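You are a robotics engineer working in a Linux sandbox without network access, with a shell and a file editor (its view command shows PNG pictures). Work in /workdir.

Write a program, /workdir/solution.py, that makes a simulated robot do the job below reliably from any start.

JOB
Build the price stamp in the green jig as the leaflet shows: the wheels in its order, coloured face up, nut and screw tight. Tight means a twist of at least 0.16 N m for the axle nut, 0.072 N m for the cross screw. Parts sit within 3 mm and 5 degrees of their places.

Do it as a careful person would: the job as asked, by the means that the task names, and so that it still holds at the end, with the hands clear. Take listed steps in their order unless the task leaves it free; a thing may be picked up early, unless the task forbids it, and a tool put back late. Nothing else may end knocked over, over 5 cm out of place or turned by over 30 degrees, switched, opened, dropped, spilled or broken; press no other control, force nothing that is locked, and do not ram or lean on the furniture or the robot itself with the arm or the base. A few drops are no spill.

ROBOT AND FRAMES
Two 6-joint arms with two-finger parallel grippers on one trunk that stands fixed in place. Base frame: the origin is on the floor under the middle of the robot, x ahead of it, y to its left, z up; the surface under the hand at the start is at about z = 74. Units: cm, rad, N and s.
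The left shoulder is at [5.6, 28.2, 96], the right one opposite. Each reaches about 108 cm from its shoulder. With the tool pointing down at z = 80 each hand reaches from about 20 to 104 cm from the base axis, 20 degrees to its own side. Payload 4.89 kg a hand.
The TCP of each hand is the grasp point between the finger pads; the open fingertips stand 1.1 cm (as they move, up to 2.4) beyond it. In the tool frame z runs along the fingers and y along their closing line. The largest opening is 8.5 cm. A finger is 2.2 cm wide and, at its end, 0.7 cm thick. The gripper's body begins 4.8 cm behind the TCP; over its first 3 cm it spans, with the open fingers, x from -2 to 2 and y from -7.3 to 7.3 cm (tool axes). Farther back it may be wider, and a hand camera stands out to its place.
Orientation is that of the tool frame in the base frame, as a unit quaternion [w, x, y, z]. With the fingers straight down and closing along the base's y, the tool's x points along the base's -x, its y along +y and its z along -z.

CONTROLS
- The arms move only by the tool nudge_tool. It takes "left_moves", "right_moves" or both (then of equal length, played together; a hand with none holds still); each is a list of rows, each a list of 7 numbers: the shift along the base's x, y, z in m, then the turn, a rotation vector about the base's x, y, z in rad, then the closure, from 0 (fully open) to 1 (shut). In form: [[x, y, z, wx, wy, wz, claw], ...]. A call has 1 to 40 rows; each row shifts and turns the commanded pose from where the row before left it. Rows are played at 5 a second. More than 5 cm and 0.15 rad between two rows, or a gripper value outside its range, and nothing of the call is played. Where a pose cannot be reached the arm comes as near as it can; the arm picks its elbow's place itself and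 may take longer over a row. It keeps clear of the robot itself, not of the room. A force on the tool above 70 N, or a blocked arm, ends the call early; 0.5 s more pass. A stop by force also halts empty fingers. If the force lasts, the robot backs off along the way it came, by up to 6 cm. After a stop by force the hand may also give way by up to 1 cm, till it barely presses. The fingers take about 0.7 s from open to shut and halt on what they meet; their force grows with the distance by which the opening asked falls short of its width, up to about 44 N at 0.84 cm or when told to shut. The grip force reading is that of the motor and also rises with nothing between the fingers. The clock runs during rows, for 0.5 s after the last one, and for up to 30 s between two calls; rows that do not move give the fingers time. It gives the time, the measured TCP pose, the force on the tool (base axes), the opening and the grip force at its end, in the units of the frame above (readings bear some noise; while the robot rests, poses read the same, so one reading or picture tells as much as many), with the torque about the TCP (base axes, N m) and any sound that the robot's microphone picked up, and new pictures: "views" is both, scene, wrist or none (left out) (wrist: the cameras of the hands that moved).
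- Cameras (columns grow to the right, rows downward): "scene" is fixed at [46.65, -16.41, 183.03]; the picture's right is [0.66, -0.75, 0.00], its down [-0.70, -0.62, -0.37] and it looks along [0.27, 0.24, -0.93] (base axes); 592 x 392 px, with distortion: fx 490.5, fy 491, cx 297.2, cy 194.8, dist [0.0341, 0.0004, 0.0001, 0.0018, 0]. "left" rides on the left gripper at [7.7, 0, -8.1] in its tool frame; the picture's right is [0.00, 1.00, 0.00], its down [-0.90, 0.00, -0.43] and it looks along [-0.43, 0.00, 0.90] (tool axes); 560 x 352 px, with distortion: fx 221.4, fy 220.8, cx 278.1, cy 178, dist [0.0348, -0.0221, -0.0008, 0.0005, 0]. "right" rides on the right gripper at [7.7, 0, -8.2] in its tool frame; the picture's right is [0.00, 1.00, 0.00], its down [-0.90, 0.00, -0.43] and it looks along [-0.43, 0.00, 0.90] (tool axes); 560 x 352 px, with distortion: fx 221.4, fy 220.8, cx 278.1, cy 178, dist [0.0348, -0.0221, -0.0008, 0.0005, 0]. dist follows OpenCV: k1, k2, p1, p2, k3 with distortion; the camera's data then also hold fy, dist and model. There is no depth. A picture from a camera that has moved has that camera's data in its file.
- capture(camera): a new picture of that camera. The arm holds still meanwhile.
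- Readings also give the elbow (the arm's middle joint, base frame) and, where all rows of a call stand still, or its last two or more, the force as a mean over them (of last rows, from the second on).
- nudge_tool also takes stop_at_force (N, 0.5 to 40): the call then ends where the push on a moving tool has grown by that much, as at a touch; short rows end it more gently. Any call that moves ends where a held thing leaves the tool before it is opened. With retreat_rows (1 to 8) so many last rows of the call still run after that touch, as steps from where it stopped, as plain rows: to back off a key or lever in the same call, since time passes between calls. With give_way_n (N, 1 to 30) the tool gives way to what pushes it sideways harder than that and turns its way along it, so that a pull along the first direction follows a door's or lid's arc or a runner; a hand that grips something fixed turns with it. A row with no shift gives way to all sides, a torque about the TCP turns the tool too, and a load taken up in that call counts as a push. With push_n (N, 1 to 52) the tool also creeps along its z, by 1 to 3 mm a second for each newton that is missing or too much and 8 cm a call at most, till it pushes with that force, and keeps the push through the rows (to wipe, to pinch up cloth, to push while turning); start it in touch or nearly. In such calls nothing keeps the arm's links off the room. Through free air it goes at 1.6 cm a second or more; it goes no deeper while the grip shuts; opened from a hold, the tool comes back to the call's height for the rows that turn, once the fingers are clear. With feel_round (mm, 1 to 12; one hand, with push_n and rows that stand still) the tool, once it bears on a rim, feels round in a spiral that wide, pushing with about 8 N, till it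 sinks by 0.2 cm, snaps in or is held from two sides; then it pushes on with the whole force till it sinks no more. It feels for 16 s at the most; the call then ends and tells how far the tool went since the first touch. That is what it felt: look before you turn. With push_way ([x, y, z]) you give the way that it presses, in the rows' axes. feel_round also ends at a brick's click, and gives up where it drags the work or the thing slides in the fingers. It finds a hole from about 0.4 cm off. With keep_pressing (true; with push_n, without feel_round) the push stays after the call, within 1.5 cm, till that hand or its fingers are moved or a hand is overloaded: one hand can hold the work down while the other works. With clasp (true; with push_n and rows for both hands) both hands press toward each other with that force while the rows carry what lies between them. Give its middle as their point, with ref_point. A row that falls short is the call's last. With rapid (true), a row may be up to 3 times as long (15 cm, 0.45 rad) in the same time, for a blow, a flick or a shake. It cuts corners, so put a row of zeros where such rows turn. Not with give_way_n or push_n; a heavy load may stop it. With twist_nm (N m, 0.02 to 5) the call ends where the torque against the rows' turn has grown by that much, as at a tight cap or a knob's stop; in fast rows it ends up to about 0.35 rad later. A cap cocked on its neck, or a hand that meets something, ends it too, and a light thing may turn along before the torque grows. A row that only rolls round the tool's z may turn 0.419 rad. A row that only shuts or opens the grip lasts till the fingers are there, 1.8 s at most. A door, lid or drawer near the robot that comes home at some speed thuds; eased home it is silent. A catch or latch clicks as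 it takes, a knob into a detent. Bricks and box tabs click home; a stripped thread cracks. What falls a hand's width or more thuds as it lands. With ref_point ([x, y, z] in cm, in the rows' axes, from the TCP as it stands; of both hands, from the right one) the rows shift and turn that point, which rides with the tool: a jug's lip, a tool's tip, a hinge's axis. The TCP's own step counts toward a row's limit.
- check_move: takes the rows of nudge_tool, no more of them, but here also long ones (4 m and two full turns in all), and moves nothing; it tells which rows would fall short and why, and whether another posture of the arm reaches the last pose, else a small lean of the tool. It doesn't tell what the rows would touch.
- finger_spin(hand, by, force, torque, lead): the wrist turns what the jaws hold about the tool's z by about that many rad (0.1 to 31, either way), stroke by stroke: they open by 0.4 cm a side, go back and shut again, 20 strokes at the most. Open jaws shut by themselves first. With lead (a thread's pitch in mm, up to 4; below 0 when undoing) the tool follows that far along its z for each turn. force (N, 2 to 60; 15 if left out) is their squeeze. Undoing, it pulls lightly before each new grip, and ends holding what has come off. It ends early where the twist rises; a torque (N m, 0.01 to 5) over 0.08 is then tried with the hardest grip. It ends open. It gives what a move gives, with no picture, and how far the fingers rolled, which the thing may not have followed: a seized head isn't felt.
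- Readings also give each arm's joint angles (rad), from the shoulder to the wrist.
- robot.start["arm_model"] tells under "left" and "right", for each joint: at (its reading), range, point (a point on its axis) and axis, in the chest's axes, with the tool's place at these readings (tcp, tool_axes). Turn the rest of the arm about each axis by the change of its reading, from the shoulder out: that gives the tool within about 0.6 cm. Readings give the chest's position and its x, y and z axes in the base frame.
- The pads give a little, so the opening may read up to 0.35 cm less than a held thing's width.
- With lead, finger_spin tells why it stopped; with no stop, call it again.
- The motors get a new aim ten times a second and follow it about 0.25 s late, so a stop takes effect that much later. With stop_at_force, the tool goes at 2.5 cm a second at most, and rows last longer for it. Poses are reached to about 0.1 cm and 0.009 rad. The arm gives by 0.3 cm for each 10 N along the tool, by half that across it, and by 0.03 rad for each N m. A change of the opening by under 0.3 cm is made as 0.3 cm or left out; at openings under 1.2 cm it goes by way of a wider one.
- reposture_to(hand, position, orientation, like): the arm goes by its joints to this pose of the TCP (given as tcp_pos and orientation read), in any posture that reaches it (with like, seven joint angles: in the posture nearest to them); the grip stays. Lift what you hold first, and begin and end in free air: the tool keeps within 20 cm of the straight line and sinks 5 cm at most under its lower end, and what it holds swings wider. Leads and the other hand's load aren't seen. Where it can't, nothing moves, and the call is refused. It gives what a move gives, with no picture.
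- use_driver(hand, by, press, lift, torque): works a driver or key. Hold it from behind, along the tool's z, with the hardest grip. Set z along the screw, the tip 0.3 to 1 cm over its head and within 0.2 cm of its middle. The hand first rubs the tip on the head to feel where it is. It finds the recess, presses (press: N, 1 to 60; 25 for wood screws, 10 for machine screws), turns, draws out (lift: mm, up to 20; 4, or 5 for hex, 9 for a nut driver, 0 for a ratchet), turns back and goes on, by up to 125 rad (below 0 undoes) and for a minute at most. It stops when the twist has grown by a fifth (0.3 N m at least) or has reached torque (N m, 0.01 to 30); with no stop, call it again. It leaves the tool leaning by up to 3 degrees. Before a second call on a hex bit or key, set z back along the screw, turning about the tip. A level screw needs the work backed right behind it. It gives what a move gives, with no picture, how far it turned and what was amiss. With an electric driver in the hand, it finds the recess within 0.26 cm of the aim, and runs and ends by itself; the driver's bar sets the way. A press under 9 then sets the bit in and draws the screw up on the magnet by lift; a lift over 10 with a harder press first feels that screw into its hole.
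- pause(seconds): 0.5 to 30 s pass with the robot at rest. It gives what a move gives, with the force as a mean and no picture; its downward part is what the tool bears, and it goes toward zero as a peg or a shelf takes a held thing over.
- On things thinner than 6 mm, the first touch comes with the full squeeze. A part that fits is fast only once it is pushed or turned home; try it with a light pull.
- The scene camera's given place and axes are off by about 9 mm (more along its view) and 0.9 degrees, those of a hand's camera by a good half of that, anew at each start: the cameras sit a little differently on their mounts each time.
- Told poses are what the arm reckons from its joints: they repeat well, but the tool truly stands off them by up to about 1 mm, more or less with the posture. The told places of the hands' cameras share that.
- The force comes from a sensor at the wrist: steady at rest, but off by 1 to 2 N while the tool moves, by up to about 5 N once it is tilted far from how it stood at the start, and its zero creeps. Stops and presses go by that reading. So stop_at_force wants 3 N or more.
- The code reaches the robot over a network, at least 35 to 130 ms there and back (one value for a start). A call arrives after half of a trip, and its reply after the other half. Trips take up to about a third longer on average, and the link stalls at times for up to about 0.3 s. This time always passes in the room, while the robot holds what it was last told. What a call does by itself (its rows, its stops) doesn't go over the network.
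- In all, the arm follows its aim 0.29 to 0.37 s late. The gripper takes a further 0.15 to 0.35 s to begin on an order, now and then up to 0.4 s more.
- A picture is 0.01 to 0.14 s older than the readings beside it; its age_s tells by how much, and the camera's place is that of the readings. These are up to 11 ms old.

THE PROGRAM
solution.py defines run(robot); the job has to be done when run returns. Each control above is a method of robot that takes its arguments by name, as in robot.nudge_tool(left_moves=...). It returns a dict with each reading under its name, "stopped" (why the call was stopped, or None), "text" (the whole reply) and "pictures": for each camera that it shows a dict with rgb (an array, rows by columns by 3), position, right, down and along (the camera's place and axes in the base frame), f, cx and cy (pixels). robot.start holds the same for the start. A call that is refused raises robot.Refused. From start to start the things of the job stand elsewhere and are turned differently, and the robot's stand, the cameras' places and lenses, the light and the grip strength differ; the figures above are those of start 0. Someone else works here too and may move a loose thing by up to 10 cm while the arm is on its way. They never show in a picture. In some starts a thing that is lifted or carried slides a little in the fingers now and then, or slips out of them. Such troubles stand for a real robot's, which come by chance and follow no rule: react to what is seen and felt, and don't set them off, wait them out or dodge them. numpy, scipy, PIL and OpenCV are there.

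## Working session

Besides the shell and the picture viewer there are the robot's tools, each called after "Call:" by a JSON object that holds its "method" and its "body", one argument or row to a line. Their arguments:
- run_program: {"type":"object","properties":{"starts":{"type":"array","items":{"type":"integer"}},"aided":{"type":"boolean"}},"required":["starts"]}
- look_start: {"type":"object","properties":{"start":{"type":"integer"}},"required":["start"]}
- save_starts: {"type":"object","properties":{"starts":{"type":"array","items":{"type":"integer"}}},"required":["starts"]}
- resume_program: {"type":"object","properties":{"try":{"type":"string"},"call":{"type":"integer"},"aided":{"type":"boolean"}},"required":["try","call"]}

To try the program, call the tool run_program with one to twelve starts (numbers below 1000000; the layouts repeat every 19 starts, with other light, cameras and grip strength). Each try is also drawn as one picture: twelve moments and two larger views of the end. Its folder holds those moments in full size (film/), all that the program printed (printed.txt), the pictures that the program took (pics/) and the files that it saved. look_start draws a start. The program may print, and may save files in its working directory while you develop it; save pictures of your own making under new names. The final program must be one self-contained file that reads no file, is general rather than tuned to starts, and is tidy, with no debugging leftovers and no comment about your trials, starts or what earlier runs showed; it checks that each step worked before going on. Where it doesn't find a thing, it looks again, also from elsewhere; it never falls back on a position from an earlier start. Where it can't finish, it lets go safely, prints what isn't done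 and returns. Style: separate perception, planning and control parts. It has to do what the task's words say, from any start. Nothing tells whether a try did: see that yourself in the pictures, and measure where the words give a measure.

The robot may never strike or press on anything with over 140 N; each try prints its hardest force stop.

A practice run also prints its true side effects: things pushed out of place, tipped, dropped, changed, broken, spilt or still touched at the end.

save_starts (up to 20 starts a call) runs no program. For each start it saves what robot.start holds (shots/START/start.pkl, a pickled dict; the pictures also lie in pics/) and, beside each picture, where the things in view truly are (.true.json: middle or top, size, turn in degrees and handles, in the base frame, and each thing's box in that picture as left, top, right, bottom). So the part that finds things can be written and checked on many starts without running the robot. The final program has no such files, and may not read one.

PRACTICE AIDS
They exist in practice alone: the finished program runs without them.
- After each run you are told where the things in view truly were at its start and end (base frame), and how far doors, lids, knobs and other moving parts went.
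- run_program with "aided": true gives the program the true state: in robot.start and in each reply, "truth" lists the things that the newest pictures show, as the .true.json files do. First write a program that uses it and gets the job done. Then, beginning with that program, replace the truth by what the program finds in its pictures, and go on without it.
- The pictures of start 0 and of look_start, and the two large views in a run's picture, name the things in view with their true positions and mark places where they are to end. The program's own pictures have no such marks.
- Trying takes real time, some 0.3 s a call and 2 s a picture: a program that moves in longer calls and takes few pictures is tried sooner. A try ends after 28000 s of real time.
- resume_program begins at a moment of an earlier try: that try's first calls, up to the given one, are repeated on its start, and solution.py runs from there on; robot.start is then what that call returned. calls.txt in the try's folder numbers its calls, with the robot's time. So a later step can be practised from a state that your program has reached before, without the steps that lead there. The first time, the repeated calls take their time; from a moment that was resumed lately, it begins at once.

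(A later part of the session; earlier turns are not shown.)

```bash
cd /workdir; cat dev/p7_planning.py
```

```text
# ======================================================================================
# Planning: keeping clear of things
# ======================================================================================

CRUISE = TABLE + 11.0
MARGIN = 1.0
FULL_OPENING, PALM = 8.51, 4.8


class Setback(Exception):
    """A step did not work out, but may be tried again."""


class Slip(Setback):
    """The load has left the fingers."""


class Impasse(Exception):
    """The job can't be finished."""


@functools.lru_cache(maxsize=256)
def hand_bulk(opening):
    """The hand with its body and the housing of its camera."""
    return Shape([*hand_shape(opening).solids, prism(rectangle(-2, 2, -3.8, 3.8), -7.8, -PALM),
                  prism(rectangle(-5.8, 10.3, -2.6, 2.6), -13, -7.4)])


class Rig:
    """An arm as it is to move: its links, its hand at some opening, and its load in the tool frame."""

    def __init__(self, arm, opening, load=None):
        self.arm, self.linkage, self.load = arm, arm.linkage, load
        self.shape = hand_bulk(round(opening, 1))
        self.hull = np.vstack([self.shape.corners, self.shape.points[::15], *([load.points[::5]] if load else [])])

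    def spheres(self, tool):
        """Centres and radii that cover it all, or None out of reach."""
        links = self.linkage.posture(tool)
        return links and (np.vstack([links[0], apply(tool, self.hull)]), np.append(links[1], np.zeros(len(self.hull))))

    def raised(self, tool, level=CRUISE):
        return shifted(tool, EZ * max(0.0, level - apply(tool, self.hull)[:, 2].min()))

    def leeway(self, tool, points, with_load=False):
        """How far the hand stays from the points as it comes straight down to the pose."""
        gaps = [9.0]
        points = points[np.linalg.norm(points - tool[:3, 3], axis=1) < 17]
        for height in (0, 1.5, 3, 5, 8) if len(points) else ():
            local = apply(inverse(shifted(tool, EZ * height)), points)
            gaps.append(-self.shape.depth(local).max())
            if with_load:
                gaps.append(-self.load.shape.depth(apply(inverse(self.load.frame), local)).max())
        return min(gaps)


class Room:
    """What stands in the arms' way. All but walls, leaflet and arms stays under the cruising height."""

    def __init__(self):
        self.jig, self.walls, self.easels = None, [], []
        self.parked = {}
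        self.stamp = []
        self.strays = {}

    def bodies(self, but=None):
        return [body for body in (self.jig, *self.stamp, *self.strays.values()) if body and body is not but]

    def points(self, but=None):
        return np.vstack([np.zeros((0, 3)), *(body.points[::2] for body in self.bodies(but))])

    def blockers(self, but=None):
        return self.easels + self.bodies(but)

    @contextlib.contextmanager
    def including(self, part):
        """Counts the part in with the stamp for the time being."""
        self.stamp.append(part)
        try:
            yield
        finally:
            self.stamp.remove(part)

    def holds(self, point):
        """Whether a point lies in the work area round the jig."""
        x, y, _ = apply(inverse(self.jig.frame), point)
        return -70 < x < 70 and -42 < y < 45 and all(point @ normal < offset for normal, offset in self.walls)

    def clearance(self, rig, tool):
        """How far all of the rig stays from the walls, the leaflet and the other arm, which is parked."""
        spheres = rig.spheres(tool)
        if not spheres:
            return -math.inf
        centres, radii = spheres
        gaps = [offset - centres @ normal for normal, offset in self.walls]
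        gaps += [-easel.shape.depth(apply(inverse(easel.frame), centres)) for easel in self.easels]
        gaps += [(cdist(centres, others) - sizes).min(1) - 2
                 for arm, (others, sizes) in self.parked.items() if arm is not rig.arm]
        return min((float((gap - radii).min()) for gap in gaps), default=math.inf)

    def admits(self, rig, tool, margin=MARGIN):
        return self.clearance(rig, tool) > margin and self.clearance(rig, rig.raised(tool)) > MARGIN

    def route(self, rig, start, goal):
        """Waypoints: up to the cruising height, across, drawing back where need be, and down."""
        least = min(MARGIN, self.clearance(rig, start) - 0.3, self.clearance(rig, goal) - 0.3)
        for extra, back, on in sorted(itertools.product((0, 3, 8), (0, 8, 16, 26), (0, 8, 16, 26)), key=sum):
            first, last = rig.raised(start, CRUISE + extra), rig.raised(goal, CRUISE + extra)
            across = [rig.raised(start), shifted(first, -EX * back), shifted(last, -EX * on), rig.raised(goal)]
            legs = [rig.linkage.between(a, b, 3.0, 0.2) for a, b in itertools.pairwise([start, *across, goal])]
            if (all(rig.raised(tool)[2, 3] < tool[2, 3] + 0.7 for leg in legs[1:-1] for tool in leg)
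                    and all(self.clearance(rig, tool) >= max(least, -1) for leg in legs for tool in leg[:-1])):
                return [*across, goal]
        raise Setback("the arm has no clear way")


# ======================================================================================
# Planning: where to look from
# ======================================================================================

def viewpoint(room, arm, target, heading, distance, tilt=0.0, level=TABLE + 4):
    """A clear pose in which the camera aims at the target, leaning as far as the reach demands; or None."""
    rig, camera = Rig(arm, FULL_OPENING), arm.mount.true
    across = rot(EZ * arm.linkage.bearing(pose(target, DOWN)))[:, 1]
    for lean, extra in itertools.product((0, 12, 24, 36), (0, 5)):
        axes = rot(across * -rad(lean)) @ tool_axes(heading, tilt)
        tool = rig.raised(pose(target - axes @ apply(camera, EZ * (distance + extra)), axes), level)
        eye = apply(tool, camera[:3, 3])
        if (room.admits(rig, tool) and rig.leeway(tool, room.points()) > 1.5
                and not any(easel.hides(eye, np.array([target]), 0.5)[0] for easel in room.easels)):
            return tool
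    return None


def close_viewpoints(room, arm, target, distance, first, blockers, tilt=0.0):
    """Two poses that show the target from well apart, or None; first is the heading that is tried first."""
    tools, sights = [], []
    for turn in (0, 70, -70, 35, -35, 105, -105, 140, -140):
        tool = viewpoint(room, arm, target, first + rad(turn), distance, tilt)
        if tool is None:
            continue
        eye = apply(tool, arm.mount.true[:3, 3])
        apart = all(unit(eye - target) @ sight < math.cos(rad(19)) for sight in sights)
        if apart and not any(body.hides(eye, np.array([target]), 0.6)[0] for body in blockers):
            tools.append(tool)
            sights.append(unit(eye - target))
        if len(tools) == 2:
            return tools
    return None


# ======================================================================================
# Planning: the steps of the job, and how to hold each part
# ======================================================================================

NUT_TWIST, SCREW_TWIST = 0.22, 0.11


@dataclass(eq=False)
class Pinch:
    """A way to hold a part: where the fingertips go in its frame, and the tool's headings and tilts there.
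    At a thin part they sink on past that point, unless the floor stops them. A part that may twist
    between them is still held at its narrowest. A part that lies in a wrong attitude is taken with the tool
    tilted one way, and laid down with the tool tilted the other way."""
    point: tuple
    width: float
    opening: float
    headings: tuple = tuple(range(0, 360, 15))
    sink: float = 0.0
    tilts: tuple = (0, 10, -10, 18, -18, 27, -27, 36, -36)
    narrowest: float = None
    attitude: np.ndarray = field(default_factory=UPRIGHT.copy)
    laying_tilt: float = None

    def holds_at(self, opening):
        least = self.narrowest or self.width
        return 0.94 * least - 0.12 < opening < 1.06 * self.width + 0.12

    def tool(self, heading, tilt):
        """The tool's pose in the part's frame. A tilted hand holds with the lower corners of its pads."""
        axes, up = self.attitude.T @ tool_axes(heading, tilt), self.attitude[2]
        along = min(0.85, 2 * abs(tilt))
        tips = self.point - axes[:, 0] * math.copysign(along, tilt) + up * (1.1 - along) * abs(math.sin(tilt))
        return pose(tips - axes[:, 2] * fingertip(self.width), axes)


def turning(attitude, point, width, toward, *tilts):
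    """Pinches that turn a part out of that attitude, one for each pair of tilts: at taking, with the fingertips
    toward those headings, and at laying. A last one only fetches it to where there is room for that."""
    def pinch(turns, taking, laying):
        headings = tuple(heading + turn for heading in toward for turn in turns)
        return Pinch(point, width, width + 1.4, headings, 0.0, (taking,), None, attitude, laying)

    return [*(pinch([180 * (taking < 0)], taking, laying) for taking, laying in tilts), pinch([0, 180], 0, 0)]


BY_AXLE = Pinch((0, 0, 5.8), 0.8, 3.0)
BY_BLOCK = Pinch((0, 0, 3.6), 2.6, 4.5, (0, 180))
BY_BLOCK_ENDS = Pinch((0, 0, 4.5), 3.2, 5.0, (90, 270))
BY_WHEEL = Pinch((0, 0, 0.15), 3.95, 5.1)
BY_SPACER = Pinch((0, 0, 0.04), 2.55, 3.6, sink=0.35)
BY_COVER = Pinch((2.3, 0, 0.04), 3.0, 4.2, (0, 180), 0.15)
BY_NUT = Pinch((0, 0, 0.3), 2.78, 3.9)
BY_SHANK = Pinch((-0.88, 0, 0), 0.4, 1.5, (180,), 0.35, (0,))
BY_HEAD = Pinch((0.69, 0, 0), 0.87, 1.8, (0, 180), 0.35, narrowest=0.4)
BY_LENGTH = [Pinch((0, aside, 0), 1.81, 2.9, (90, 270), 0.35, (0,), 0.4) for aside in (0, 0.45, -0.45)]
BY_LENGTH_TILTED = Pinch((0, 0, 0), 1.81, 2.9, (90, 270), 0.35, narrowest=0.4)
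BY_HEAD_FROM_ABOVE = Pinch((0, 0, 0.94), 0.87, 1.8)
BY_HEAD_END_ON = Pinch((0, 0, SHANK - 0.2), 0.87, 1.8, laying_tilt=30)
BY_NECK = Pinch((-0.35, 0, 0.45), 2.95, 4.3, (180,))
BY_HANDLE = Pinch((2.6, 0, 0.6), 3.5, 4.8, (0, 180))
BY_HANDLE_ENDS = Pinch((2.1, 0, 1.7), 5.05, 6.2, (90, 270), tilts=(0,))
BY_HANDLE_END_ON = Pinch((0, 0, 6.2), 3.25, 4.7)
BY_KNOB = Pinch((6.3, 0, 2.3), 2.7, 4.4, (0, 180))

RIGHTING_PLATE = [pinch for side in (1, -1) for pinch in turning(
    ON_EDGE_AND_AXLE[side], (0, -0.55 * side, 5.6), 0.8, [90 * side], (-40, 52), (38, -54))]
RIGHTING_BLOCK = turning(ON_BACK, (-1.0, 0, 5.8), 2.6, [0], (-38, 50), (38, -50))[:2] + [
    pinch for side in (1, -1) for pinch in (
        *turning(ON_SIDE[side], (0, -side, 5.9), 3.2, [90 * side], (-38, 50), (38, -50)),
        *turning(UPSIDE_DOWN, (0, -0.7 * side, 1.6), 3.2, [-90 * side], (40, -48)))]
RIGHTING_WHEEL = [*turning(UPSIDE_DOWN, (0, 0, 0.75), 4.0, range(0, 360, 18), (-47, 43)),
                  *turning(ON_RIM, (1.3, 0, 1.5), 4.0, [180], (40, -45), (-48, 35))]
RIGHTING_NUT = [*turning(UPSIDE_DOWN, (0, 0, 1.25), 2.78, range(0, 360, 15), (-48, 42)),
                *turning(ON_RIM, (0.9, 0, 1.9), 2.78, [180], (35, -45), (-46, 34))]
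RIGHTING_SCREW = turning(ON_HEAD, (0.1, 0, 0.35), 0.4, range(0, 360, 15), (-30, 25))


@dataclass
class Thread:
    """How the fingers screw a part down: the hold, its way (cm), the lead (mm) and the twist (N m)."""
    pinch: Pinch
    travel: float
    lead: float
    twist: float


@dataclass
class Step:
    """A part and its seat. Positions are in the frame of the axle plate as it lies in the jig."""
    kind: Kind
    pinches: tuple
    seat: tuple
    ledges: tuple
    aside: tuple
    heading: float = None
    thread: Thread = None
    end_on: Pinch = None

    @property
    def on_axle(self):
        return self.seat[0] == 0 and self.seat[2] > 0

    @property
    def let_go_under(self):
        """The height over its seat from which the part finds its own way down."""
        if self.kind is AXLE_PLATE:
            return 0.5
        return max(0.2, self.ledges[0] - 1) if self.on_axle else 0.2

    def accepts(self, offset):
        """Whether a part that is seen that far off its seat sits right, allowing for the camera's errors."""
        return (norm(offset[:2]) < (0.45 if self.on_axle else 0.3) and abs(offset[2]) < 0.28
                and norm(offset[3:5]) < rad(1.3 if self.kind is AXLE_PLATE else 3.5)
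                and (self.kind is not COVER_PLATE or abs(offset[5]) < rad(2.4)))

    def goal(self, plate, held):
        """The tool's pose with the part in its seat; a round part is turned to suit the hand."""
        seat = plate @ pose(self.seat)
        if self.heading is not None:
            turn = yaw_of(plate) + self.heading - split_axes((seat @ inverse(held))[:3, :3])[0]
            seat = seat @ level_pose((0, 0, 0), turn)
        return seat @ inverse(held)

    def hover(self, plate, goal):
        """The pose in which one picture shows both the part and where it goes."""
        return shifted(goal, plate[:3, :3] @ self.aside + EZ * (self.ledges[0] + 0.6))


def assembly_steps(wheel_order):
    """The leaflet's steps. Ledges are the heights over a seat at which a part may catch on its way down."""
    def on_axle(kind, pinches, height, aside=(3, 0, 0), heading=0.0, thread=None):
        ledges = tuple(top - height for top in (AXLE, AXLE - 1.85) if top > height + 0.3)
        return Step(kind, pinches, (0, 0, height), ledges, aside, heading, thread)

    steps = [Step(AXLE_PLATE, (BY_AXLE, *RIGHTING_PLATE), (0, 0, 0), (0.35,), (0, 0, 1.8)),
             Step(HANDLE_BLOCK, (BY_BLOCK, BY_BLOCK_ENDS, *RIGHTING_BLOCK), (BLOCK_X, 0, PLATE), (0.82,), (0, 0, 2.0))]
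    height = PLATE
    for tint in wheel_order:
        steps += [on_axle(WHEELS[tint], (BY_WHEEL, *RIGHTING_WHEEL), height),
                  on_axle(SPACER_RING, (BY_SPACER,), height + WHEEL)]
        height += WHEEL + SPACER
    return steps[:-1] + [
        on_axle(COVER_PLATE, (BY_COVER,), COVER_SEAT, (0, -3.5, 0.2), None),
        on_axle(AXLE_NUT, (BY_NUT, *RIGHTING_NUT), AXLE - 0.68, (0, 3, 0), math.pi / 2,
                Thread(BY_NUT, 0.8, 1.25, NUT_TWIST)),
        Step(CROSS_SCREW, (BY_SHANK, BY_HEAD, *BY_LENGTH, BY_LENGTH_TILTED, *RIGHTING_SCREW),
             (BLOCK_X, 0, COVER_SEAT + COVER - 0.82), (0.82, 0.49), (0, 1.5, 0), math.pi / 2,
             Thread(BY_HEAD_FROM_ABOVE, SHANK - 0.82, 0.01, 0.05), BY_HEAD_END_ON),
        Step(SCREWDRIVER, (BY_NECK, BY_HANDLE, BY_HANDLE_ENDS), (BLOCK_X, 0, COVER_SEAT + COVER + SCREW - SHANK + 0.6),
             (0.0,), (0, 1.5, 0), math.pi / 2, None, BY_HANDLE_END_ON)]


@dataclass
class Grasp:
    """An arm's pose at a part. A direct one serves to fit the part; others only to lay it down elsewhere."""
    arm: object
    pinch: Pinch
    tool: np.ndarray
    direct: bool


def serves(room, step, plate, rig, pinch):
    """Whether the rig can fit its load as it holds it."""
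    if pinch is not step.pinches[0]:
        return False
    if step.end_on:
        return rig.arm.hand == "right" and lean_of(rig.load.frame @ pose(rotation=DOWN)) < 0.01
    goal = step.goal(plate, rig.load.frame)
    hover = step.hover(plate, goal)
    return (lean_of(goal @ pose(rotation=DOWN)) < rad(19 if step.kind is HANDLE_BLOCK else 5)
            and all(room.admits(rig, tool) and rig.linkage.spare(tool) > 1.5 for tool in (goal, hover)))


def plan_grasp(room, arms, step, plate, part, clutter, touched):
    """The best grasp: clear of what was seen or touched, upright, and fit for the step if there is such a one."""
    points = np.vstack([room.points(part), clutter, *touched])
    options = []
    pinches = [pinch for pinch in step.pinches if part.frame[2, :3] @ pinch.attitude[2] > math.cos(UPSET_LEAN)]
    for arm, (rank, pinch) in itertools.product(arms, enumerate(pinches)):
        for heading, tilt in itertools.product(pinch.headings, pinch.tilts):
            tool = part.frame @ pinch.tool(rad(heading), rad(tilt))
            if arm.linkage.spare(tool) > 1.2 and lean_of(tool @ pose(rotation=DOWN)) < rad(max(40, abs(tilt) + 8)):
                laden = Rig(arm, pinch.width, Body(part.shape, inverse(tool) @ part.frame))
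                direct = abs(tilt) < 19 and serves(room, step, plate, laden, pinch)
                cost = (2.5 * (not direct) + 0.3 * rank + 4 * (pinch.laying_tilt == 0) + abs(tilt) / 25
                        + 0.15 * abs(arm.linkage.roll(tool)) + 0.4 * (arm is not arms[0])
                        + (pinch is BY_AXLE) * (1 - math.sin(rad(heading))))
                options.append((cost, Grasp(arm, pinch, tool, direct), laden))
    best, least = None, 14.0
    for cost, grasp, laden in sorted(options, key=lambda option: option[0]):
        rig = Rig(grasp.arm, grasp.pinch.opening)
        if cost < least and room.admits(rig, grasp.tool, 0.15) and laden.spheres(laden.raised(grasp.tool)):
            leeway = rig.leeway(grasp.tool, points)
            cost += (1.2 * max(0.0, 1.2 - leeway) + 10 * max(0.0, 0.3 - leeway)
                     + 4 * max(0.0, MARGIN - room.clearance(rig, grasp.tool))
                     + sum(2 * (rig.leeway(grasp.tool, tips) < 0.15) for tips in touched))
            if cost < least:
                best, least = grasp, cost
    if best is None:
        raise Setback(f"the {step.kind.name} lies where no hand can take it")
    return best


def plan_laying(room, rig, kind, clutter):
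    """The tool's pose with its load at rest on a free spot in front of the jig."""
    points = np.vstack([room.points(), clutter])
    tree, options = cKDTree(points[:, :2]), []
    turns, rest = (-90, -120, -150) if kind.upright else (0, 30, -30), kind.at_rest
    if rig.arm.pinch.laying_tilt is not None:
        attitude = tool_axes(0, rad(rig.arm.pinch.laying_tilt)) @ rig.load.frame[:3, :3]
        turns, rest = (60, 90, 120), rig.load.shape.on_floor(attitude)
    for x, y, turn in itertools.product(range(-12, 20, 2), range(-13, -30, -2), range(-180, 180, 30)):
        place = room.jig.frame @ level_pose((x, y, 0), rad(turn)) @ rest
        tool = place @ inverse(rig.load.frame)
        free = tree.query(apply(place, rig.load.shape.corners[::6])[:, :2])[0].min()
        cost = (max(0.0, 5 - free) + math.hypot(x - 5, y + 16) / 20 + 0.7 * (turn not in turns)
                + 0.1 * abs(rig.linkage.roll(tool)))
        options.append((cost, tool))
    for _, tool in sorted(options, key=lambda option: option[0]):
        if room.admits(rig, tool) and rig.leeway(tool, points, with_load=True) > 1:
            return tool
    raise Setback(f"there is no free spot for the {kind.name}")


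def plan_nesting(goal, held):
    """The axle plate's way into its close pocket: round end first, drawn against the wall there, then levelled."""
    seat = goal @ held
    return [seat @ pose((x - 1.5, 0, z), rot(EY * -rad(tilt))) @ pose((1.5, 0, 0)) @ inverse(held)
            for x, z, tilt in ((0.9, 1.0, 15), (0.9, 0, 15), (-0.2, 0, 15), (-0.12, -0.03, 2), (-0.03, -0.06, 0))]


def plan_offering(room):
    """The right hand's pose as it offers a thing, thick end first, to the left."""
    axes = tool_axes(rad(-90), rad(-45))
    return pose(apply(room.jig.frame, (12, -19, 13)) - axes[:, 2] * fingertip(0.5), axes)


def plan_taking(upright, pinch):
    """The left hand's pose as it holds a thing end on; upright is the pose of its standing model."""
    along = -upright[:3, 2]
    back = unit(-EX + along * along[0])
    return pose(apply(upright, pinch.point) - along * fingertip(pinch.width),
                np.column_stack([back, np.cross(along, back), along]))
```

```bash
cd /workdir; cat dev/p8_arm.py
```

```text
# ======================================================================================
# Control: one arm
# ======================================================================================

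class Arm:
    def __init__(self, robot, hand):
        self.robot, self.hand, self.reply = robot, hand, robot.start
        chest = pose(robot.start["chest position"], np.transpose(robot.start["chest axes"]))
        self.linkage = Linkage(robot.start["arm_model"][hand], chest)
        self.mount = Mount(self.tool, robot.start["pictures"][hand])
        self.side = 1 if hand == "left" else -1
        self.closure = 0.0
        self.load, self.pinch, self.load_width, self.lost_at = None, None, 0.0, None

    def reading(self, name):
        return np.array(self.reply[f"{self.hand}_{name}"], float)

    @property
    def tool(self):
        w, x, y, z = self.reading("orientation")
        return pose(self.reading("tcp_pos"), Rotation.from_quat([x, y, z, w]).as_matrix())

    @property
    def opening(self):
        return float(self.reading("opening"))

    @property
    def rig(self):
        return Rig(self, self.opening, self.load)

    def play(self, steps, **options):
        """Plays steps of [shift in cm, turn]; tells whether they were stopped."""
        rows = [[*(float(v) / 100 for v in step[:3]), *map(float, step[3:]), self.closure] for step in steps]
        for first in range(0, len(rows), 40):
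            self.reply = self.robot.nudge_tool(**{f"{self.hand}_moves": rows[first:first + 40]}, **options)
            if self.load and self.opening < 0.8 * self.load_width - 0.1:
                self.load, self.lost_at = None, self.tool[:3, 3]
                raise Slip("it slipped out of the fingers")
            if self.reply["stopped"]:
                return True
        return False

    def feel(self, *goals, stride=0.4, turn=0.12, **options):
        """Goes straight from goal to goal; tells whether it was stopped."""
        way = [self.tool]
        for goal in goals:
            if norm(offset_between(way[-1], goal)) > 1e-4:
                way += self.linkage.between(way[-1], goal, stride, turn)
        steps = [[*(b[:3, 3] - a[:3, 3]), *rotvec(b[:3, :3] @ a[:3, :3].T)] for a, b in itertools.pairwise(way)]
        return self.play(steps + [np.zeros(6)], **options)

    def move(self, *goals, stride=4.0, **options):
        """Goes through free air."""
        if self.feel(*goals, stride=stride, **options) or norm((self.tool - goals[-1])[:3, 3]) > 1.0:
            raise Setback(f"the {self.hand} arm was held up on its way")

    def settle(self, goal, tolerance=0.025):
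        """Goes to a goal close by and works off the error that the joints' friction leaves."""
        for _ in range(4):
            self.feel(goal, stride=1.0)
            if norm((self.tool - goal)[:2, 3]) < tolerance:
                break

    def lower(self, bottom, wary):
        """Goes straight down till it touches, slowly round the wary heights; tells whether it touched."""
        height, steps = self.tool[2, 3], []
        while height > bottom + 0.01:
            slow = any(-0.25 < height - level < 0.7 for level in wary)
            steps.append(min(0.1 if slow else 0.35, height - bottom))
            height -= steps[-1]
        return self.play([[0, 0, -step, 0, 0, 0] for step in [*steps, 0]], stop_at_force=4)

    def lift(self, height, stride=1.0):
        self.feel(shifted(self.tool, EZ * height), stride=stride)

    def grip(self, opening):
        self.load = None
        closure = float(np.clip(1 - opening / FULL_OPENING, 0, 1))
        if closure != self.closure:
            self.closure = closure
            self.play(np.zeros((3, 6)))

    def take(self, pinch, shape, frame):
        """Shuts the fingers on a part at that pose and checks its width."""
        self.grip(0)
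        if not pinch.holds_at(self.opening):
            self.grip(max(pinch.opening, self.opening + 0.8))
            raise Setback("the fingers did not shut on the part as planned")
        held = inverse(self.tool) @ frame
        self.load = Body(shape, shifted(held, -EY * apply(held, pinch.point)[1]))
        self.pinch, self.load_width = pinch, self.opening

    def release(self):
        self.grip(self.opening + 0.9)

    def spin(self, lead, twist):
        """Turns what lies between the fingers for a while; tells whether it came up to the twist."""
        self.load = None
        self.reply = self.robot.finger_spin(hand=self.hand, by=16.0, force=20, torque=twist, lead=lead)
        self.closure = 1 - self.opening / FULL_OPENING
        return "rose to the torque" in (self.reply["stopped"] or "")

    def drive(self, twist):
        """Works the screwdriver that it holds over a screw; tells whether it came up to the twist."""
        self.reply = self.robot.use_driver(hand=self.hand, by=40.0, press=10, lift=4, torque=twist)
        return "twist" in (self.reply["stopped"] or "")

    def look(self):
        picture = self.robot.capture(camera=self.hand)["pictures"][self.hand]
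        return View(picture, self.mount, self.reading("tcp_pos"), self.opening)


class Pilot:
    """Moves one arm at a time through the room, with the other one parked."""

    def __init__(self, arms, room):
        self.arms, self.room, self.busy = arms, room, set(arms)
        self.rests = {arm: pose((42, 33 * arm.side, 102), DOWN) for arm in arms}
        room.parked = {arm: Rig(arm, FULL_OPENING).spheres(self.rests[arm]) for arm in arms}

    def nearest_first(self, point):
        return sorted(self.arms, key=lambda arm: norm(arm.linkage.base - point) - 10 * (arm in self.busy))

    def park(self, arm):
        if arm in self.busy:
            arm.move(*self.room.route(arm.rig, arm.tool, self.rests[arm]))
            self.busy.remove(arm)

    def travel(self, arm, goal):
        for other in self.arms:
            if other is not arm:
                self.park(other)
        self.busy.add(arm)
        *across, last = self.room.route(arm.rig, arm.tool, goal)
        if across[-1][2, 3] < last[2, 3] + 1.5:
            arm.move(*across, last)
        else:
            arm.move(*across)
            arm.move(last, stride=0.5, stop_at_force=8)

    def view_from(self, arm, tool):
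        if arm.opening < FULL_OPENING - 0.5:
            arm.move(arm.rig.raised(arm.tool), stride=2.0)
            arm.grip(FULL_OPENING)
        self.travel(arm, tool)
        return arm.look()
```

```bash
cd /workdir; cat dev/p9_control.py
```

```text
# ======================================================================================
# Control: looking round
# ======================================================================================

# Where each hand surveys from: offsets from the jig's middle, heading and tilt (degrees)
SURVEY = {
    "left": [(-25, 0, 0, 0), (-2, 3, 0, 0), (-2, 28, 0, 0), (8, 35, 15, 20), (-25, 28, 0, 0), (-20, 30, 75, 20)],
    "right": [(-25, -5, 0, 0), (-2, -8, 0, 0), (-2, -28, 0, 0), (8, -38, 0, 20), (-2, -46, 0, 0), (-25, -35, 0, 0)]}
# How the jig is viewed for calibration: heading, tilt, distance, and aim to the side
CALIBRATION = [(0, 0, 32, 0), (0, 0, 23, -10), (0, 0, 23, 10), (0, 25, 26, 0),
               (60, 0, 23, 0), (100, 0, 30, 0), (-60, 0, 23, 0), (-100, 0, 30, 0)]


class Scout:
    """Takes the cameras round and finds things with them."""

    def __init__(self, pilot):
        self.pilot, self.room, self.arms = pilot, pilot.room, pilot.arms
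        self.survey_views, self.taken = [], []
        self.falls = {}  # for each kind, where such a part was lost last

    def get_bearings(self):
        """Finds the jig, the leaflet and the walls, and calibrates both cameras on the jig."""
        views, jig, leaflet = [], None, None
        for x, y, z in ((48, 24, 104), (44, 14, 110), (54, 30, 108)):
            for arm in self.arms:
                for tool in (pose((x, y * arm.side, z), DOWN),
                             pose((x + 4, y * arm.side, z), tool_axes(rad(-15 * arm.side), rad(28)))):
                    views.append(self.pilot.view_from(arm, tool))
            jig = find_jig(views) if jig is None else jig
            leaflet = None if jig is None else find_leaflet(views[1::2], jig)
            if leaflet is not None:
                break
        else:
            raise Setback("the jig and its leaflet were not found")
        self.room.jig, self.room.easels = Body(JIG_SHAPE, jig), [Body(EASEL_SHAPE, leaflet)]
        for arm in reversed(self.arms):
            views += self.calibrate(arm)
        self.room.easels = [Body(EASEL_SHAPE, refit_leaflet(views, leaflet))]
        walls = (find_wall(views, self.room.jig.frame, outward, np.arange(near, far, 0.3), self.room.easels)
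                 for outward, near, far in ((-EX, 35, 85), (EY, 20, 60)))
        self.room.walls = [(normal, offset - 1) for normal, offset in filter(None, walls)]

    def calibrate(self, arm):
        views = []
        for further in (0, 4):
            middle = apply(self.room.jig.frame, (5, 0, 1))
            tools = (viewpoint(self.room, arm, middle + EY * aside, rad(heading), far + further, rad(tilt), CRUISE + 1)
                     for heading, tilt, far, aside in CALIBRATION)
            views += [self.pilot.view_from(arm, tool) for tool in tools if tool is not None]
            jig = calibrate(views, self.room.jig.frame) if len(views) > 3 else None
            if jig and jig.support > 0.5:
                self.room.jig = jig
                return views
        raise Setback(f"the {arm.hand} camera could not be calibrated on the jig")

    def read_leaflet(self):
        leaflet, arm, views = self.room.easels[0].frame, self.arms[0], []
        for x, heading, distance in ((3, 0, 32), (12, -15, 28), (-6, 10, 30), (3, 0, 40)):
            target = apply(leaflet @ SHEET, (x, 25, 1))
            tool = viewpoint(self.room, arm, target, rad(heading), distance, rad(48), CRUISE)
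            if tool is not None:
                views.append(self.pilot.view_from(arm, tool))
                order = read_wheel_order(views, refit_leaflet(views, leaflet))
                if order:
                    return order
        raise Setback("the order of the wheels could not be read from the leaflet")

    def survey(self, height=98.0, shift=(0.0, 0.0)):
        middle = apply(self.room.jig.frame, (5, 0, 0))[:2] + shift
        self.survey_views, self.taken = [], []
        for arm in sorted(self.arms, key=lambda arm: arm not in self.pilot.busy):
            for x, y, heading, tilt in SURVEY[arm.hand]:
                tools = (pose((*(middle + (x - back, y - arm.side * back)), height), tool_axes(rad(heading), rad(tilt)))
                         for back in (0, 4, 8, 12))
                tool = next((tool for tool in tools if self.room.admits(Rig(arm, FULL_OPENING), tool)), None)
                if tool is not None:
                    self.survey_views.append(self.pilot.view_from(arm, tool))

    def close_views(self, target, distance, blockers, heading=None, tilt=0.0):
        for arm in self.pilot.nearest_first(target):
            first = arm.linkage.bearing(pose(target, DOWN)) - rad(35) if heading is None else heading
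            tools = close_viewpoints(self.room, arm, target, distance, first, blockers, tilt)
            if tools:
                return [self.pilot.view_from(arm, tool) for tool in tools]
        return []

    def ways_to_lie(self, kind):
        return [kind, kind.upset] if kind.upset and kind in self.falls else [kind]

    def inspect(self, kind, lead, follow=True):
        """Looks closely at a lead, and round it if the part has been moved; gives (part, views) or None."""
        blockers = self.room.blockers(self.room.strays.get(kind))
        views = self.close_views(lead.middle, kind.distance, all_but_jig(blockers))
        if not views:
            return None
        part = best_fit(self.ways_to_lie(kind), views, lead.frame, blockers)
        if lean_of(part.frame) > UPSET_LEAN and part.support > 0.45:
            x, y, _ = part.frame[:3, 2] * math.copysign(1, part.frame[0, 2])
            views += self.close_views(part.middle, kind.distance, all_but_jig(blockers), math.atan2(y, x), rad(25))
            part = best_fit(self.ways_to_lie(kind), views, part.frame, blockers)
        if part.support > (Upset if lean_of(part.frame) > UPSET_LEAN else kind).least_support:
            return part, views
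        nearby = candidates(kind, views[-1:], blockers, self.room.holds, 4) if follow else []
        if nearby and nearby[0].support > kind.least_support - 0.1:
            return self.inspect(kind, nearby[0], False)
        return None

    def searches(self, kind):
        """Sets of views to search, with what stood in them and is gone: round a fall, then ever new surveys."""
        if kind in self.falls:
            yield self.close_views(np.array([*self.falls[kind][:2], TABLE + 1.0]), 28, []), []
        if kind is not CROSS_SCREW:
            yield self.survey_views, self.taken
        for height, shift in ((93, (0, 0)), (99, (-7, 6)), (91, (5, -6))):
            self.survey(height, shift)
            yield self.survey_views, []

    def leads(self, kind):
        """Ever more places where such a part may lie."""
        for views, gone in self.searches(kind):
            blockers = self.room.blockers(self.room.strays.get(kind)) + gone
            for way in [kind] if gone else self.ways_to_lie(kind):
                likeliest = candidates(way, views, blockers, self.room.holds)[:4]
                yield from (body for body in likeliest if body.support > 0.33)

    def find(self, kind, lead=None):
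        """A loose part of that kind, and the close views that show it."""
        for body in itertools.chain([lead] if lead else [], self.leads(kind)):
            found = self.inspect(kind, body)
            if found:
                if kind in self.room.strays:
                    self.room.strays[kind] = found[0]
                return found
        raise Setback(f"no {kind.name} was found")

    def check(self, part, rise=0.0, heading=55):
        """Where a part of the stamp truly sits; it is sought up to that far above its pose."""
        views = self.close_views(part.middle, 21, [], yaw_of(self.room.jig.frame) + rad(heading))
        return refit_placed(views, part, rise, self.room.blockers(part)), views


# ======================================================================================
# Control: building the stamp
# ======================================================================================

ATTEMPTS = 14
# Where a part that has caught is tried next: rings of six spots
PECKS = [rot(EZ * rad(start + turn)) @ EX * radius
         for radius, start in ((1, 0), (1.73, 30), (2, 0)) for turn in (0, 180, 60, 240, 120, 300)]


class Builder:
    def __init__(self, robot):
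        self.left, self.right = self.arms = [Arm(robot, hand) for hand in ("left", "right")]
        self.room = Room()
        self.pilot = Pilot(self.arms, self.room)
        self.scout = Scout(self.pilot)
        self.plate = None
        self.steps = None
        self.unchecked = None  # (arm, part, whether it was felt to go home) for a part that was set in last
        self.first_places = {}
        self.screw_tight = False

    def prepare(self):
        self.scout.get_bearings()
        self.steps = assembly_steps(self.scout.read_leaflet())
        self.plate = self.room.jig.frame @ pose((0, 0, JIG_TOP + 0.02))
        self.scout.survey()
        self.clear_the_jig(self.steps[1])

    def assemble(self):
        while self.steps:
            self.persist(self.steps[0], self.use_screwdriver if self.steps[0].kind is SCREWDRIVER else self.mount)
            self.steps.pop(0)
        self.square_handle()

    def left_to_do(self):
        if self.steps is None:
            return "the whole stamp"
        return ", ".join([*(step.kind.name for step in self.steps), "squaring the handle"])

    def clear_the_jig(self, block_step):
        """Notes where the two tall parts stand, and takes the block away if it lies on the jig."""
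        for kind in (AXLE_PLATE, HANDLE_BLOCK):
            self.room.strays[kind], _ = self.scout.find(kind)
        footprint = apply(inverse(self.plate), self.room.strays[HANDLE_BLOCK].points) * (1, 1, 0.05)
        if AXLE_SHAPE.depth(footprint).max() > -1.5:
            self.persist(block_step, None)

    def persist(self, step, mount):
        """Gets a part and mounts it, or lays it aside; after a setback it is sought anew."""
        lead, touched = self.room.strays.get(step.kind), []
        for _ in range(ATTEMPTS):
            if not self.unchecked:
                part, views = self.scout.find(step.kind, lead)
                clutter = clutter_points(views, self.scout.survey_views, part.middle, [*self.room.easels, part])
                lead = part
            try:
                if self.unchecked:
                    part, clutter = self.misfit(step), np.zeros((0, 3))
                    if not part:
                        return
                arms = self.pilot.nearest_first(part.middle)
                grasp = plan_grasp(self.room, arms, step, self.plate, part, clutter, touched)
                if not self.pick(step.kind, part, grasp):
                    touched.append(self.back_off(grasp))
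                elif mount and grasp.direct:
                    mount(step, grasp.arm)
                    if not self.unchecked:
                        return
                else:
                    lead = self.lay_down(step.kind, grasp.arm)
                    if not mount:
                        return
            except Setback as setback:
                print(f"{step.kind.name}: {setback}; trying again")
                lead = self.recover(step, lead)
        raise Setback(f"the {step.kind.name} could not be fitted")

    def recover(self, step, lead):
        """Empties the hands; tells where the part lies, unless it has fallen."""
        if self.left.load and self.left.load.shape is DRIVER_SHAPE:
            with contextlib.suppress(Setback):
                self.hand_back(step)
        for arm in self.arms:
            if arm.load:
                with contextlib.suppress(Setback):
                    lead = self.lay_down(step.kind, arm)
            if arm.load:
                raise Impasse(f"the {step.kind.name} could not be laid down")
            if arm.lost_at is not None:
                arm.release()
                lead, self.scout.falls[step.kind], arm.lost_at = None, arm.lost_at, None
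        return lead

    def pick(self, kind, part, grasp):
        """Takes the part up; False if the fingers met something on their way down."""
        arm, pinch, level = grasp.arm, grasp.pinch, grasp.tool[2, 3]
        above = shifted(grasp.tool, EZ * (part.points[:, 2].max() - apply(part.frame, pinch.point)[2] + 2.2))
        self.pilot.travel(arm, Rig(arm, pinch.opening).raised(above))
        arm.grip(pinch.opening)
        self.pilot.travel(arm, above)
        arm.settle(above)
        if not kind.still_at(arm.look(), part, self.room.blockers(part)):
            raise Setback("it is no longer where it was seen")
        self.first_places.setdefault(kind, part.frame)
        touched = arm.lower(level - pinch.sink, [level])
        if touched and arm.tool[2, 3] > level + 0.25:
            return False
        arm.take(pinch, part.shape, part.frame)
        self.scout.taken.append(part)
        self.room.strays.pop(kind, None)
        arm.lift(2.0, 0.5)
        return True

    @staticmethod
    def back_off(grasp):
        """Lifts the hand off what it met; gives points there for the next plan to avoid."""
        arm, half = grasp.arm, grasp.arm.opening / 2
        tips = apply(arm.tool, [(0, side * (half + 0.35), fingertip(arm.opening)) for side in (-1, 1)])
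        arm.lift(2.0)
        return tips

    def set_down(self, arm, goal):
        self.pilot.travel(arm, shifted(goal, EZ * 5))
        arm.lower(goal[2, 3] - 1.2, [goal[2, 3]])

    def lay_down(self, kind, arm):
        """Lays the load on a free spot in front of the jig, within reach of both hands."""
        middle = apply(self.room.jig.frame, (3, -20, 0))
        clutter = clutter_points([], self.scout.survey_views, middle, self.room.easels + self.scout.taken, 24, 0.6)
        for _ in range(3):
            goal = plan_laying(self.room, arm.rig, kind, clutter)
            self.set_down(arm, goal)
            if arm.tool[2, 3] < goal[2, 3] + 0.8:
                break
            clutter = np.vstack([clutter, apply(goal, arm.load.points)])
            arm.lift(2.0)
        else:
            arm.lower(goal[2, 3] - 1.2, [goal[2, 3]])
        part = Body(kind.shape, arm.tool @ arm.load.frame)
        arm.release()
        self.unchecked = None
        arm.lift(2.0)
        if kind in (AXLE_PLATE, HANDLE_BLOCK):
            self.room.strays[kind] = part
        return part

    def hand_over(self, step):
        """The right hand offers what it holds across, and the left takes it end on."""
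        upright = step.kind.upright
        self.pilot.travel(self.right, plan_offering(self.room))
        self.right.load = refit_held(self.right.look(), self.right.load)
        part = Body(upright.shape, self.right.tool @ self.right.load.frame @ upright.frame)
        self.take_over(self.left, self.right, plan_taking(part.frame, step.end_on), step.end_on, part)

    def hand_back(self, step):
        """The reverse of the hand-over."""
        pinch, upright = step.pinches[0], step.kind.upright
        offered = plan_offering(self.room) @ inverse(pinch.tool(math.pi, 0)) @ upright.frame
        self.pilot.travel(self.left, plan_taking(offered, step.end_on))
        self.left.load = refit_held(self.left.look(), self.left.load)
        part = Body(step.kind.shape, self.left.tool @ self.left.load.frame @ inverse(upright.frame))
        self.take_over(self.right, self.left, part.frame @ pinch.tool(math.pi, 0), pinch, part)

    def take_over(self, taker, giver, goal, pinch, part):
        def short_of(tool, distance):
            return tool @ pose((0, 0, -distance))

        taker.grip(pinch.opening)
        self.pilot.busy.add(taker)
        try:
            taker.move(short_of(goal, 14), short_of(goal, 6))
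            taker.move(short_of(goal, 0.9), stride=0.5, stop_at_force=6)
            taker.settle(short_of(goal, 0.9))
            taker.feel(goal, stride=0.1, stop_at_force=4)
            taker.take(pinch, part.shape, part.frame)
            giver.release()
            giver.feel(short_of(giver.tool, 4), stride=0.5)
            giver.move(short_of(giver.tool, 8))
        finally:
            taker.move(short_of(goal, 10), stride=2.0)

    def aim(self, step, arm):
        """From one picture of the load and the stamp: the tool's pose with the load in its seat."""
        view, taken = arm.look(), arm.load
        arm.load = refit_held(view, taken)
        slide = offset_between(taken.frame, arm.load.frame)
        if arm.load.support < 0.3 or norm(slide[:3]) > 0.35 or norm(slide[3:5]) > rad(4):
            raise Setback("it has shifted in the fingers")

        def refit(body):
            blockers = [*self.room.blockers(body), Body(arm.load.shape, view.tool @ arm.load.frame)]
            return fit([view], body.shape, body.frame, (0.3, 0.3, 0.01, 0, 0, 0.01), blockers=blockers)

        stamp = {body.shape: body for body in self.room.stamp}
        if step.kind is AXLE_PLATE:
            plate = refit(self.room.jig).frame @ pose((0, 0, JIG_TOP + 0.02))
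        elif step.end_on:
            plate = refit(stamp[COVER_SHAPE]).frame @ pose((0, 0, -COVER_SEAT))
        else:
            plate = refit(stamp[AXLE_SHAPE]).frame
        if step.kind is COVER_PLATE:
            plate = level_pose(plate[:3, 3], yaw_of(self.room.jig.frame))
        return step.goal(plate, arm.load.frame)

    def mount(self, step, arm):
        """Brings the load into its seat and lets go; a threaded part is then run down."""
        if step.end_on:
            self.hand_over(step)
            arm = self.left
        part, felt_home = self.insert(step, arm)
        arm.release()
        if step.thread:
            self.screw_down(arm, part, step.thread)
        else:
            self.unchecked = arm, part, felt_home
            arm.feel(arm.rig.raised(arm.tool, self.plate[2, 3] + AXLE + 1), stride=0.7)

    def misfit(self, step):
        """Looks at the part that was set in. If it sits right it counts as fitted; else it is given as it sits."""
        arm, part, felt_home = self.unchecked
        with self.room.including(part):
            looks = (self.scout.check(part, step.ledges[0], turn)[0] for turn in (55, 90))
            seen = next((body for body in looks if body.support > (0.4 if felt_home else 0.66)), None)
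        if seen and not step.accepts(offset_between(part.frame, seen.frame)):
            self.unchecked = arm, part, False
            return seen
        self.unchecked = None
        if seen:
            part.frame = level_pose((*seen.frame[:2, 3], part.frame[2, 3]), yaw_of(seen.frame))
        elif not felt_home:
            arm.lost_at = part.middle
            raise Setback("it is not in its seat")
        self.room.stamp.append(part)
        if step.kind is AXLE_PLATE:
            self.plate = part.frame
        return None

    def insert(self, step, arm):
        """Takes the load as far in as it goes. Gives the part as it is to sit, and whether it was felt to."""
        for _ in range(2):
            self.pilot.travel(arm, step.hover(self.plate, step.goal(self.plate, arm.load.frame)))
            goal, load = self.aim(step, arm), arm.load
            try:
                height = self.nest(arm, goal) if step.kind is AXLE_PLATE else self.feel_in(step, arm, goal)
            except Slip:
                arm.lost_at, height = None, math.inf
            held, seat = arm.tool @ load.frame, apply(self.plate, step.seat)
            if not arm.load or height < step.let_go_under:
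                place = (*held[:2, 3], seat[2]) if step.thread else seat
                return Body(load.shape, level_pose(place, yaw_of(held))), height < 0.2
            arm.lift(2.0)
        raise Setback("it would not go in")

    @staticmethod
    def nest(arm, goal):
        """Sets the axle plate in its pocket. Gives the height at which it ends."""
        start, *way = plan_nesting(goal, arm.load.frame)
        arm.settle(start)
        arm.feel(*way, stride=0.1, turn=0.02, stop_at_force=20)
        return ((arm.tool - goal) @ arm.load.frame)[2, 3]

    def feel_in(self, step, arm, goal):
        """Lowers the load; where it catches it is tried round about. Gives the height at which it ends."""
        overhang = max(0.0, fingertip(arm.opening) - arm.load.points[:, 2].max())
        level, wary = step.ledges[0] + 0.5, [goal[2, 3] + ledge for ledge in (*step.ledges, overhang)]
        bottom = max(goal[2, 3] - 0.3, self.plate[2, 3] + AXLE - PALM + 0.25)
        spot, pecks = shifted(goal, EZ * level), iter(())
        while True:
            arm.settle(spot)
            touched = arm.lower(bottom, wary)
            height = (arm.tool - goal)[2, 3]
            if height < overhang + 0.2 or not touched:
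                return height - overhang
            if height < level - 0.2:
                entered = height < step.ledges[0] - 0.2
                level, middle = height, pose(arm.tool[:3, 3], goal[:3, :3])
                pecks = iter(PECKS[:6] if entered and step.on_axle else PECKS)
                pitch = 0.07 if entered else 0.12
            offset = next(pecks, None)
            if offset is None:
                return height
            arm.play([[0, 0, 0.25, 0, 0, 0]])
            spot = shifted(middle, offset * pitch + EZ * 0.25)

    def screw_down(self, arm, part, thread):
        """Runs the part that was just set on its thread down with the fingers. The nut ends tight by that."""
        is_nut = part.shape is NUT_SHAPE
        arm.settle(level_pose(part.frame[:3, 3], split_axes(arm.tool[:3, :3])[0]) @ thread.pinch.tool(0, 0))
        spins, stops = 0, 0
        while spins < (8 if is_nut else 3) and stops < (2 if is_nut else 1):
            stops += arm.spin(thread.lead, thread.twist)
            if arm.opening < thread.pinch.width - 0.3:
                break
            spins += 1
        arm.release()
        arm.lift(3.0)
        if not spins:
            arm.lost_at = part.middle
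            raise Setback("it is not on its thread")
        part.frame = shifted(part.frame, -EZ * thread.travel)
        self.room.stamp.append(part)
        if is_nut:
            seen, _ = self.scout.check(part, thread.travel)
            if not stops or seen.support > 0.4 and seen.frame[2, 3] > part.frame[2, 3] + 0.3:
                raise Impasse("the nut does not go home and tight")

    def use_screwdriver(self, step, arm):
        """Tightens the screw, and puts the screwdriver back where it lay."""
        if not self.screw_tight:
            self.hand_over(step)
            for _ in range(4):
                self.pilot.travel(self.left, step.hover(self.plate, step.goal(self.plate, self.left.load.frame)))
                self.left.settle(self.aim(step, self.left))
                self.screw_tight = self.left.drive(SCREW_TWIST)
                self.left.lift(2.0)
                if self.screw_tight:
                    break
            else:
                raise Setback("the screw did not come tight")
            self.hand_back(step)
        self.set_down(arm, self.first_places[step.kind] @ inverse(refit_held(arm.look(), arm.load).frame))
        arm.release()
        arm.lift(3.0)

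    def square_handle(self):
        """Tightening drags the block round on its pins; a pinch at the knob evens it out with the cover."""
        stamp = {body.shape: body for body in self.room.stamp}
        for tries_left in reversed(range(4)):
            block, views = self.scout.check(stamp[BLOCK_SHAPE])
            cover = refit_placed(views, stamp[COVER_SHAPE], 0.0, self.room.blockers(stamp[COVER_SHAPE]))
            if min(block.support, cover.support) < 0.45:
                raise Setback("the stamp is not seen to stand in its place")
            skews = np.array([wrap(yaw_of(body.frame) - yaw_of(self.room.jig.frame)) for body in (block, cover)])
            skew = np.average(skews, weights=(4, 3))
            if abs(skew) < rad(0.9) or not tries_left:
                break
            turn = -skew - math.copysign(rad(1.0), skew)
            place = (*block.frame[:2, 3], stamp[BLOCK_SHAPE].frame[2, 3])
            self.pinch_knob(level_pose(place, yaw_of(block.frame) + turn))
        if abs(skews).max() > rad(4.5):
            raise Setback("the handle block stays askew")

    def pinch_knob(self, block):
        """Shuts the fingers where the knob of a block at that pose would be."""
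        arm, goal = self.left, block @ BY_KNOB.tool(math.pi, 0)
        self.pilot.travel(arm, Rig(arm, BY_KNOB.opening).raised(goal))
        arm.grip(BY_KNOB.opening)
        self.pilot.travel(arm, shifted(goal, EZ * 3))
        arm.settle(shifted(goal, EZ * 3))
        if not arm.lower(goal[2, 3], [goal[2, 3]]):
            arm.grip(0)
            arm.release()
        arm.lift(3.0)

    def stand_back(self):
        """Sets down whatever is still held, and takes both hands out of the way."""
        for arm in self.arms:
            with contextlib.suppress(Setback, arm.robot.Refused):
                if arm.load:
                    arm.lower(arm.tool[2, 3] + TABLE - apply(arm.tool, arm.load.points)[:, 2].min() - 0.5, [])
                    arm.release()
                self.pilot.park(arm)


def run(robot):
    builder = Builder(robot)
    try:
        builder.prepare()
        builder.assemble()
        print("The stamp is built.")
    except Exception as trouble:
        print(f"Stopped: {trouble}. Not done: {builder.left_to_do()}.")
    builder.stand_back()
```

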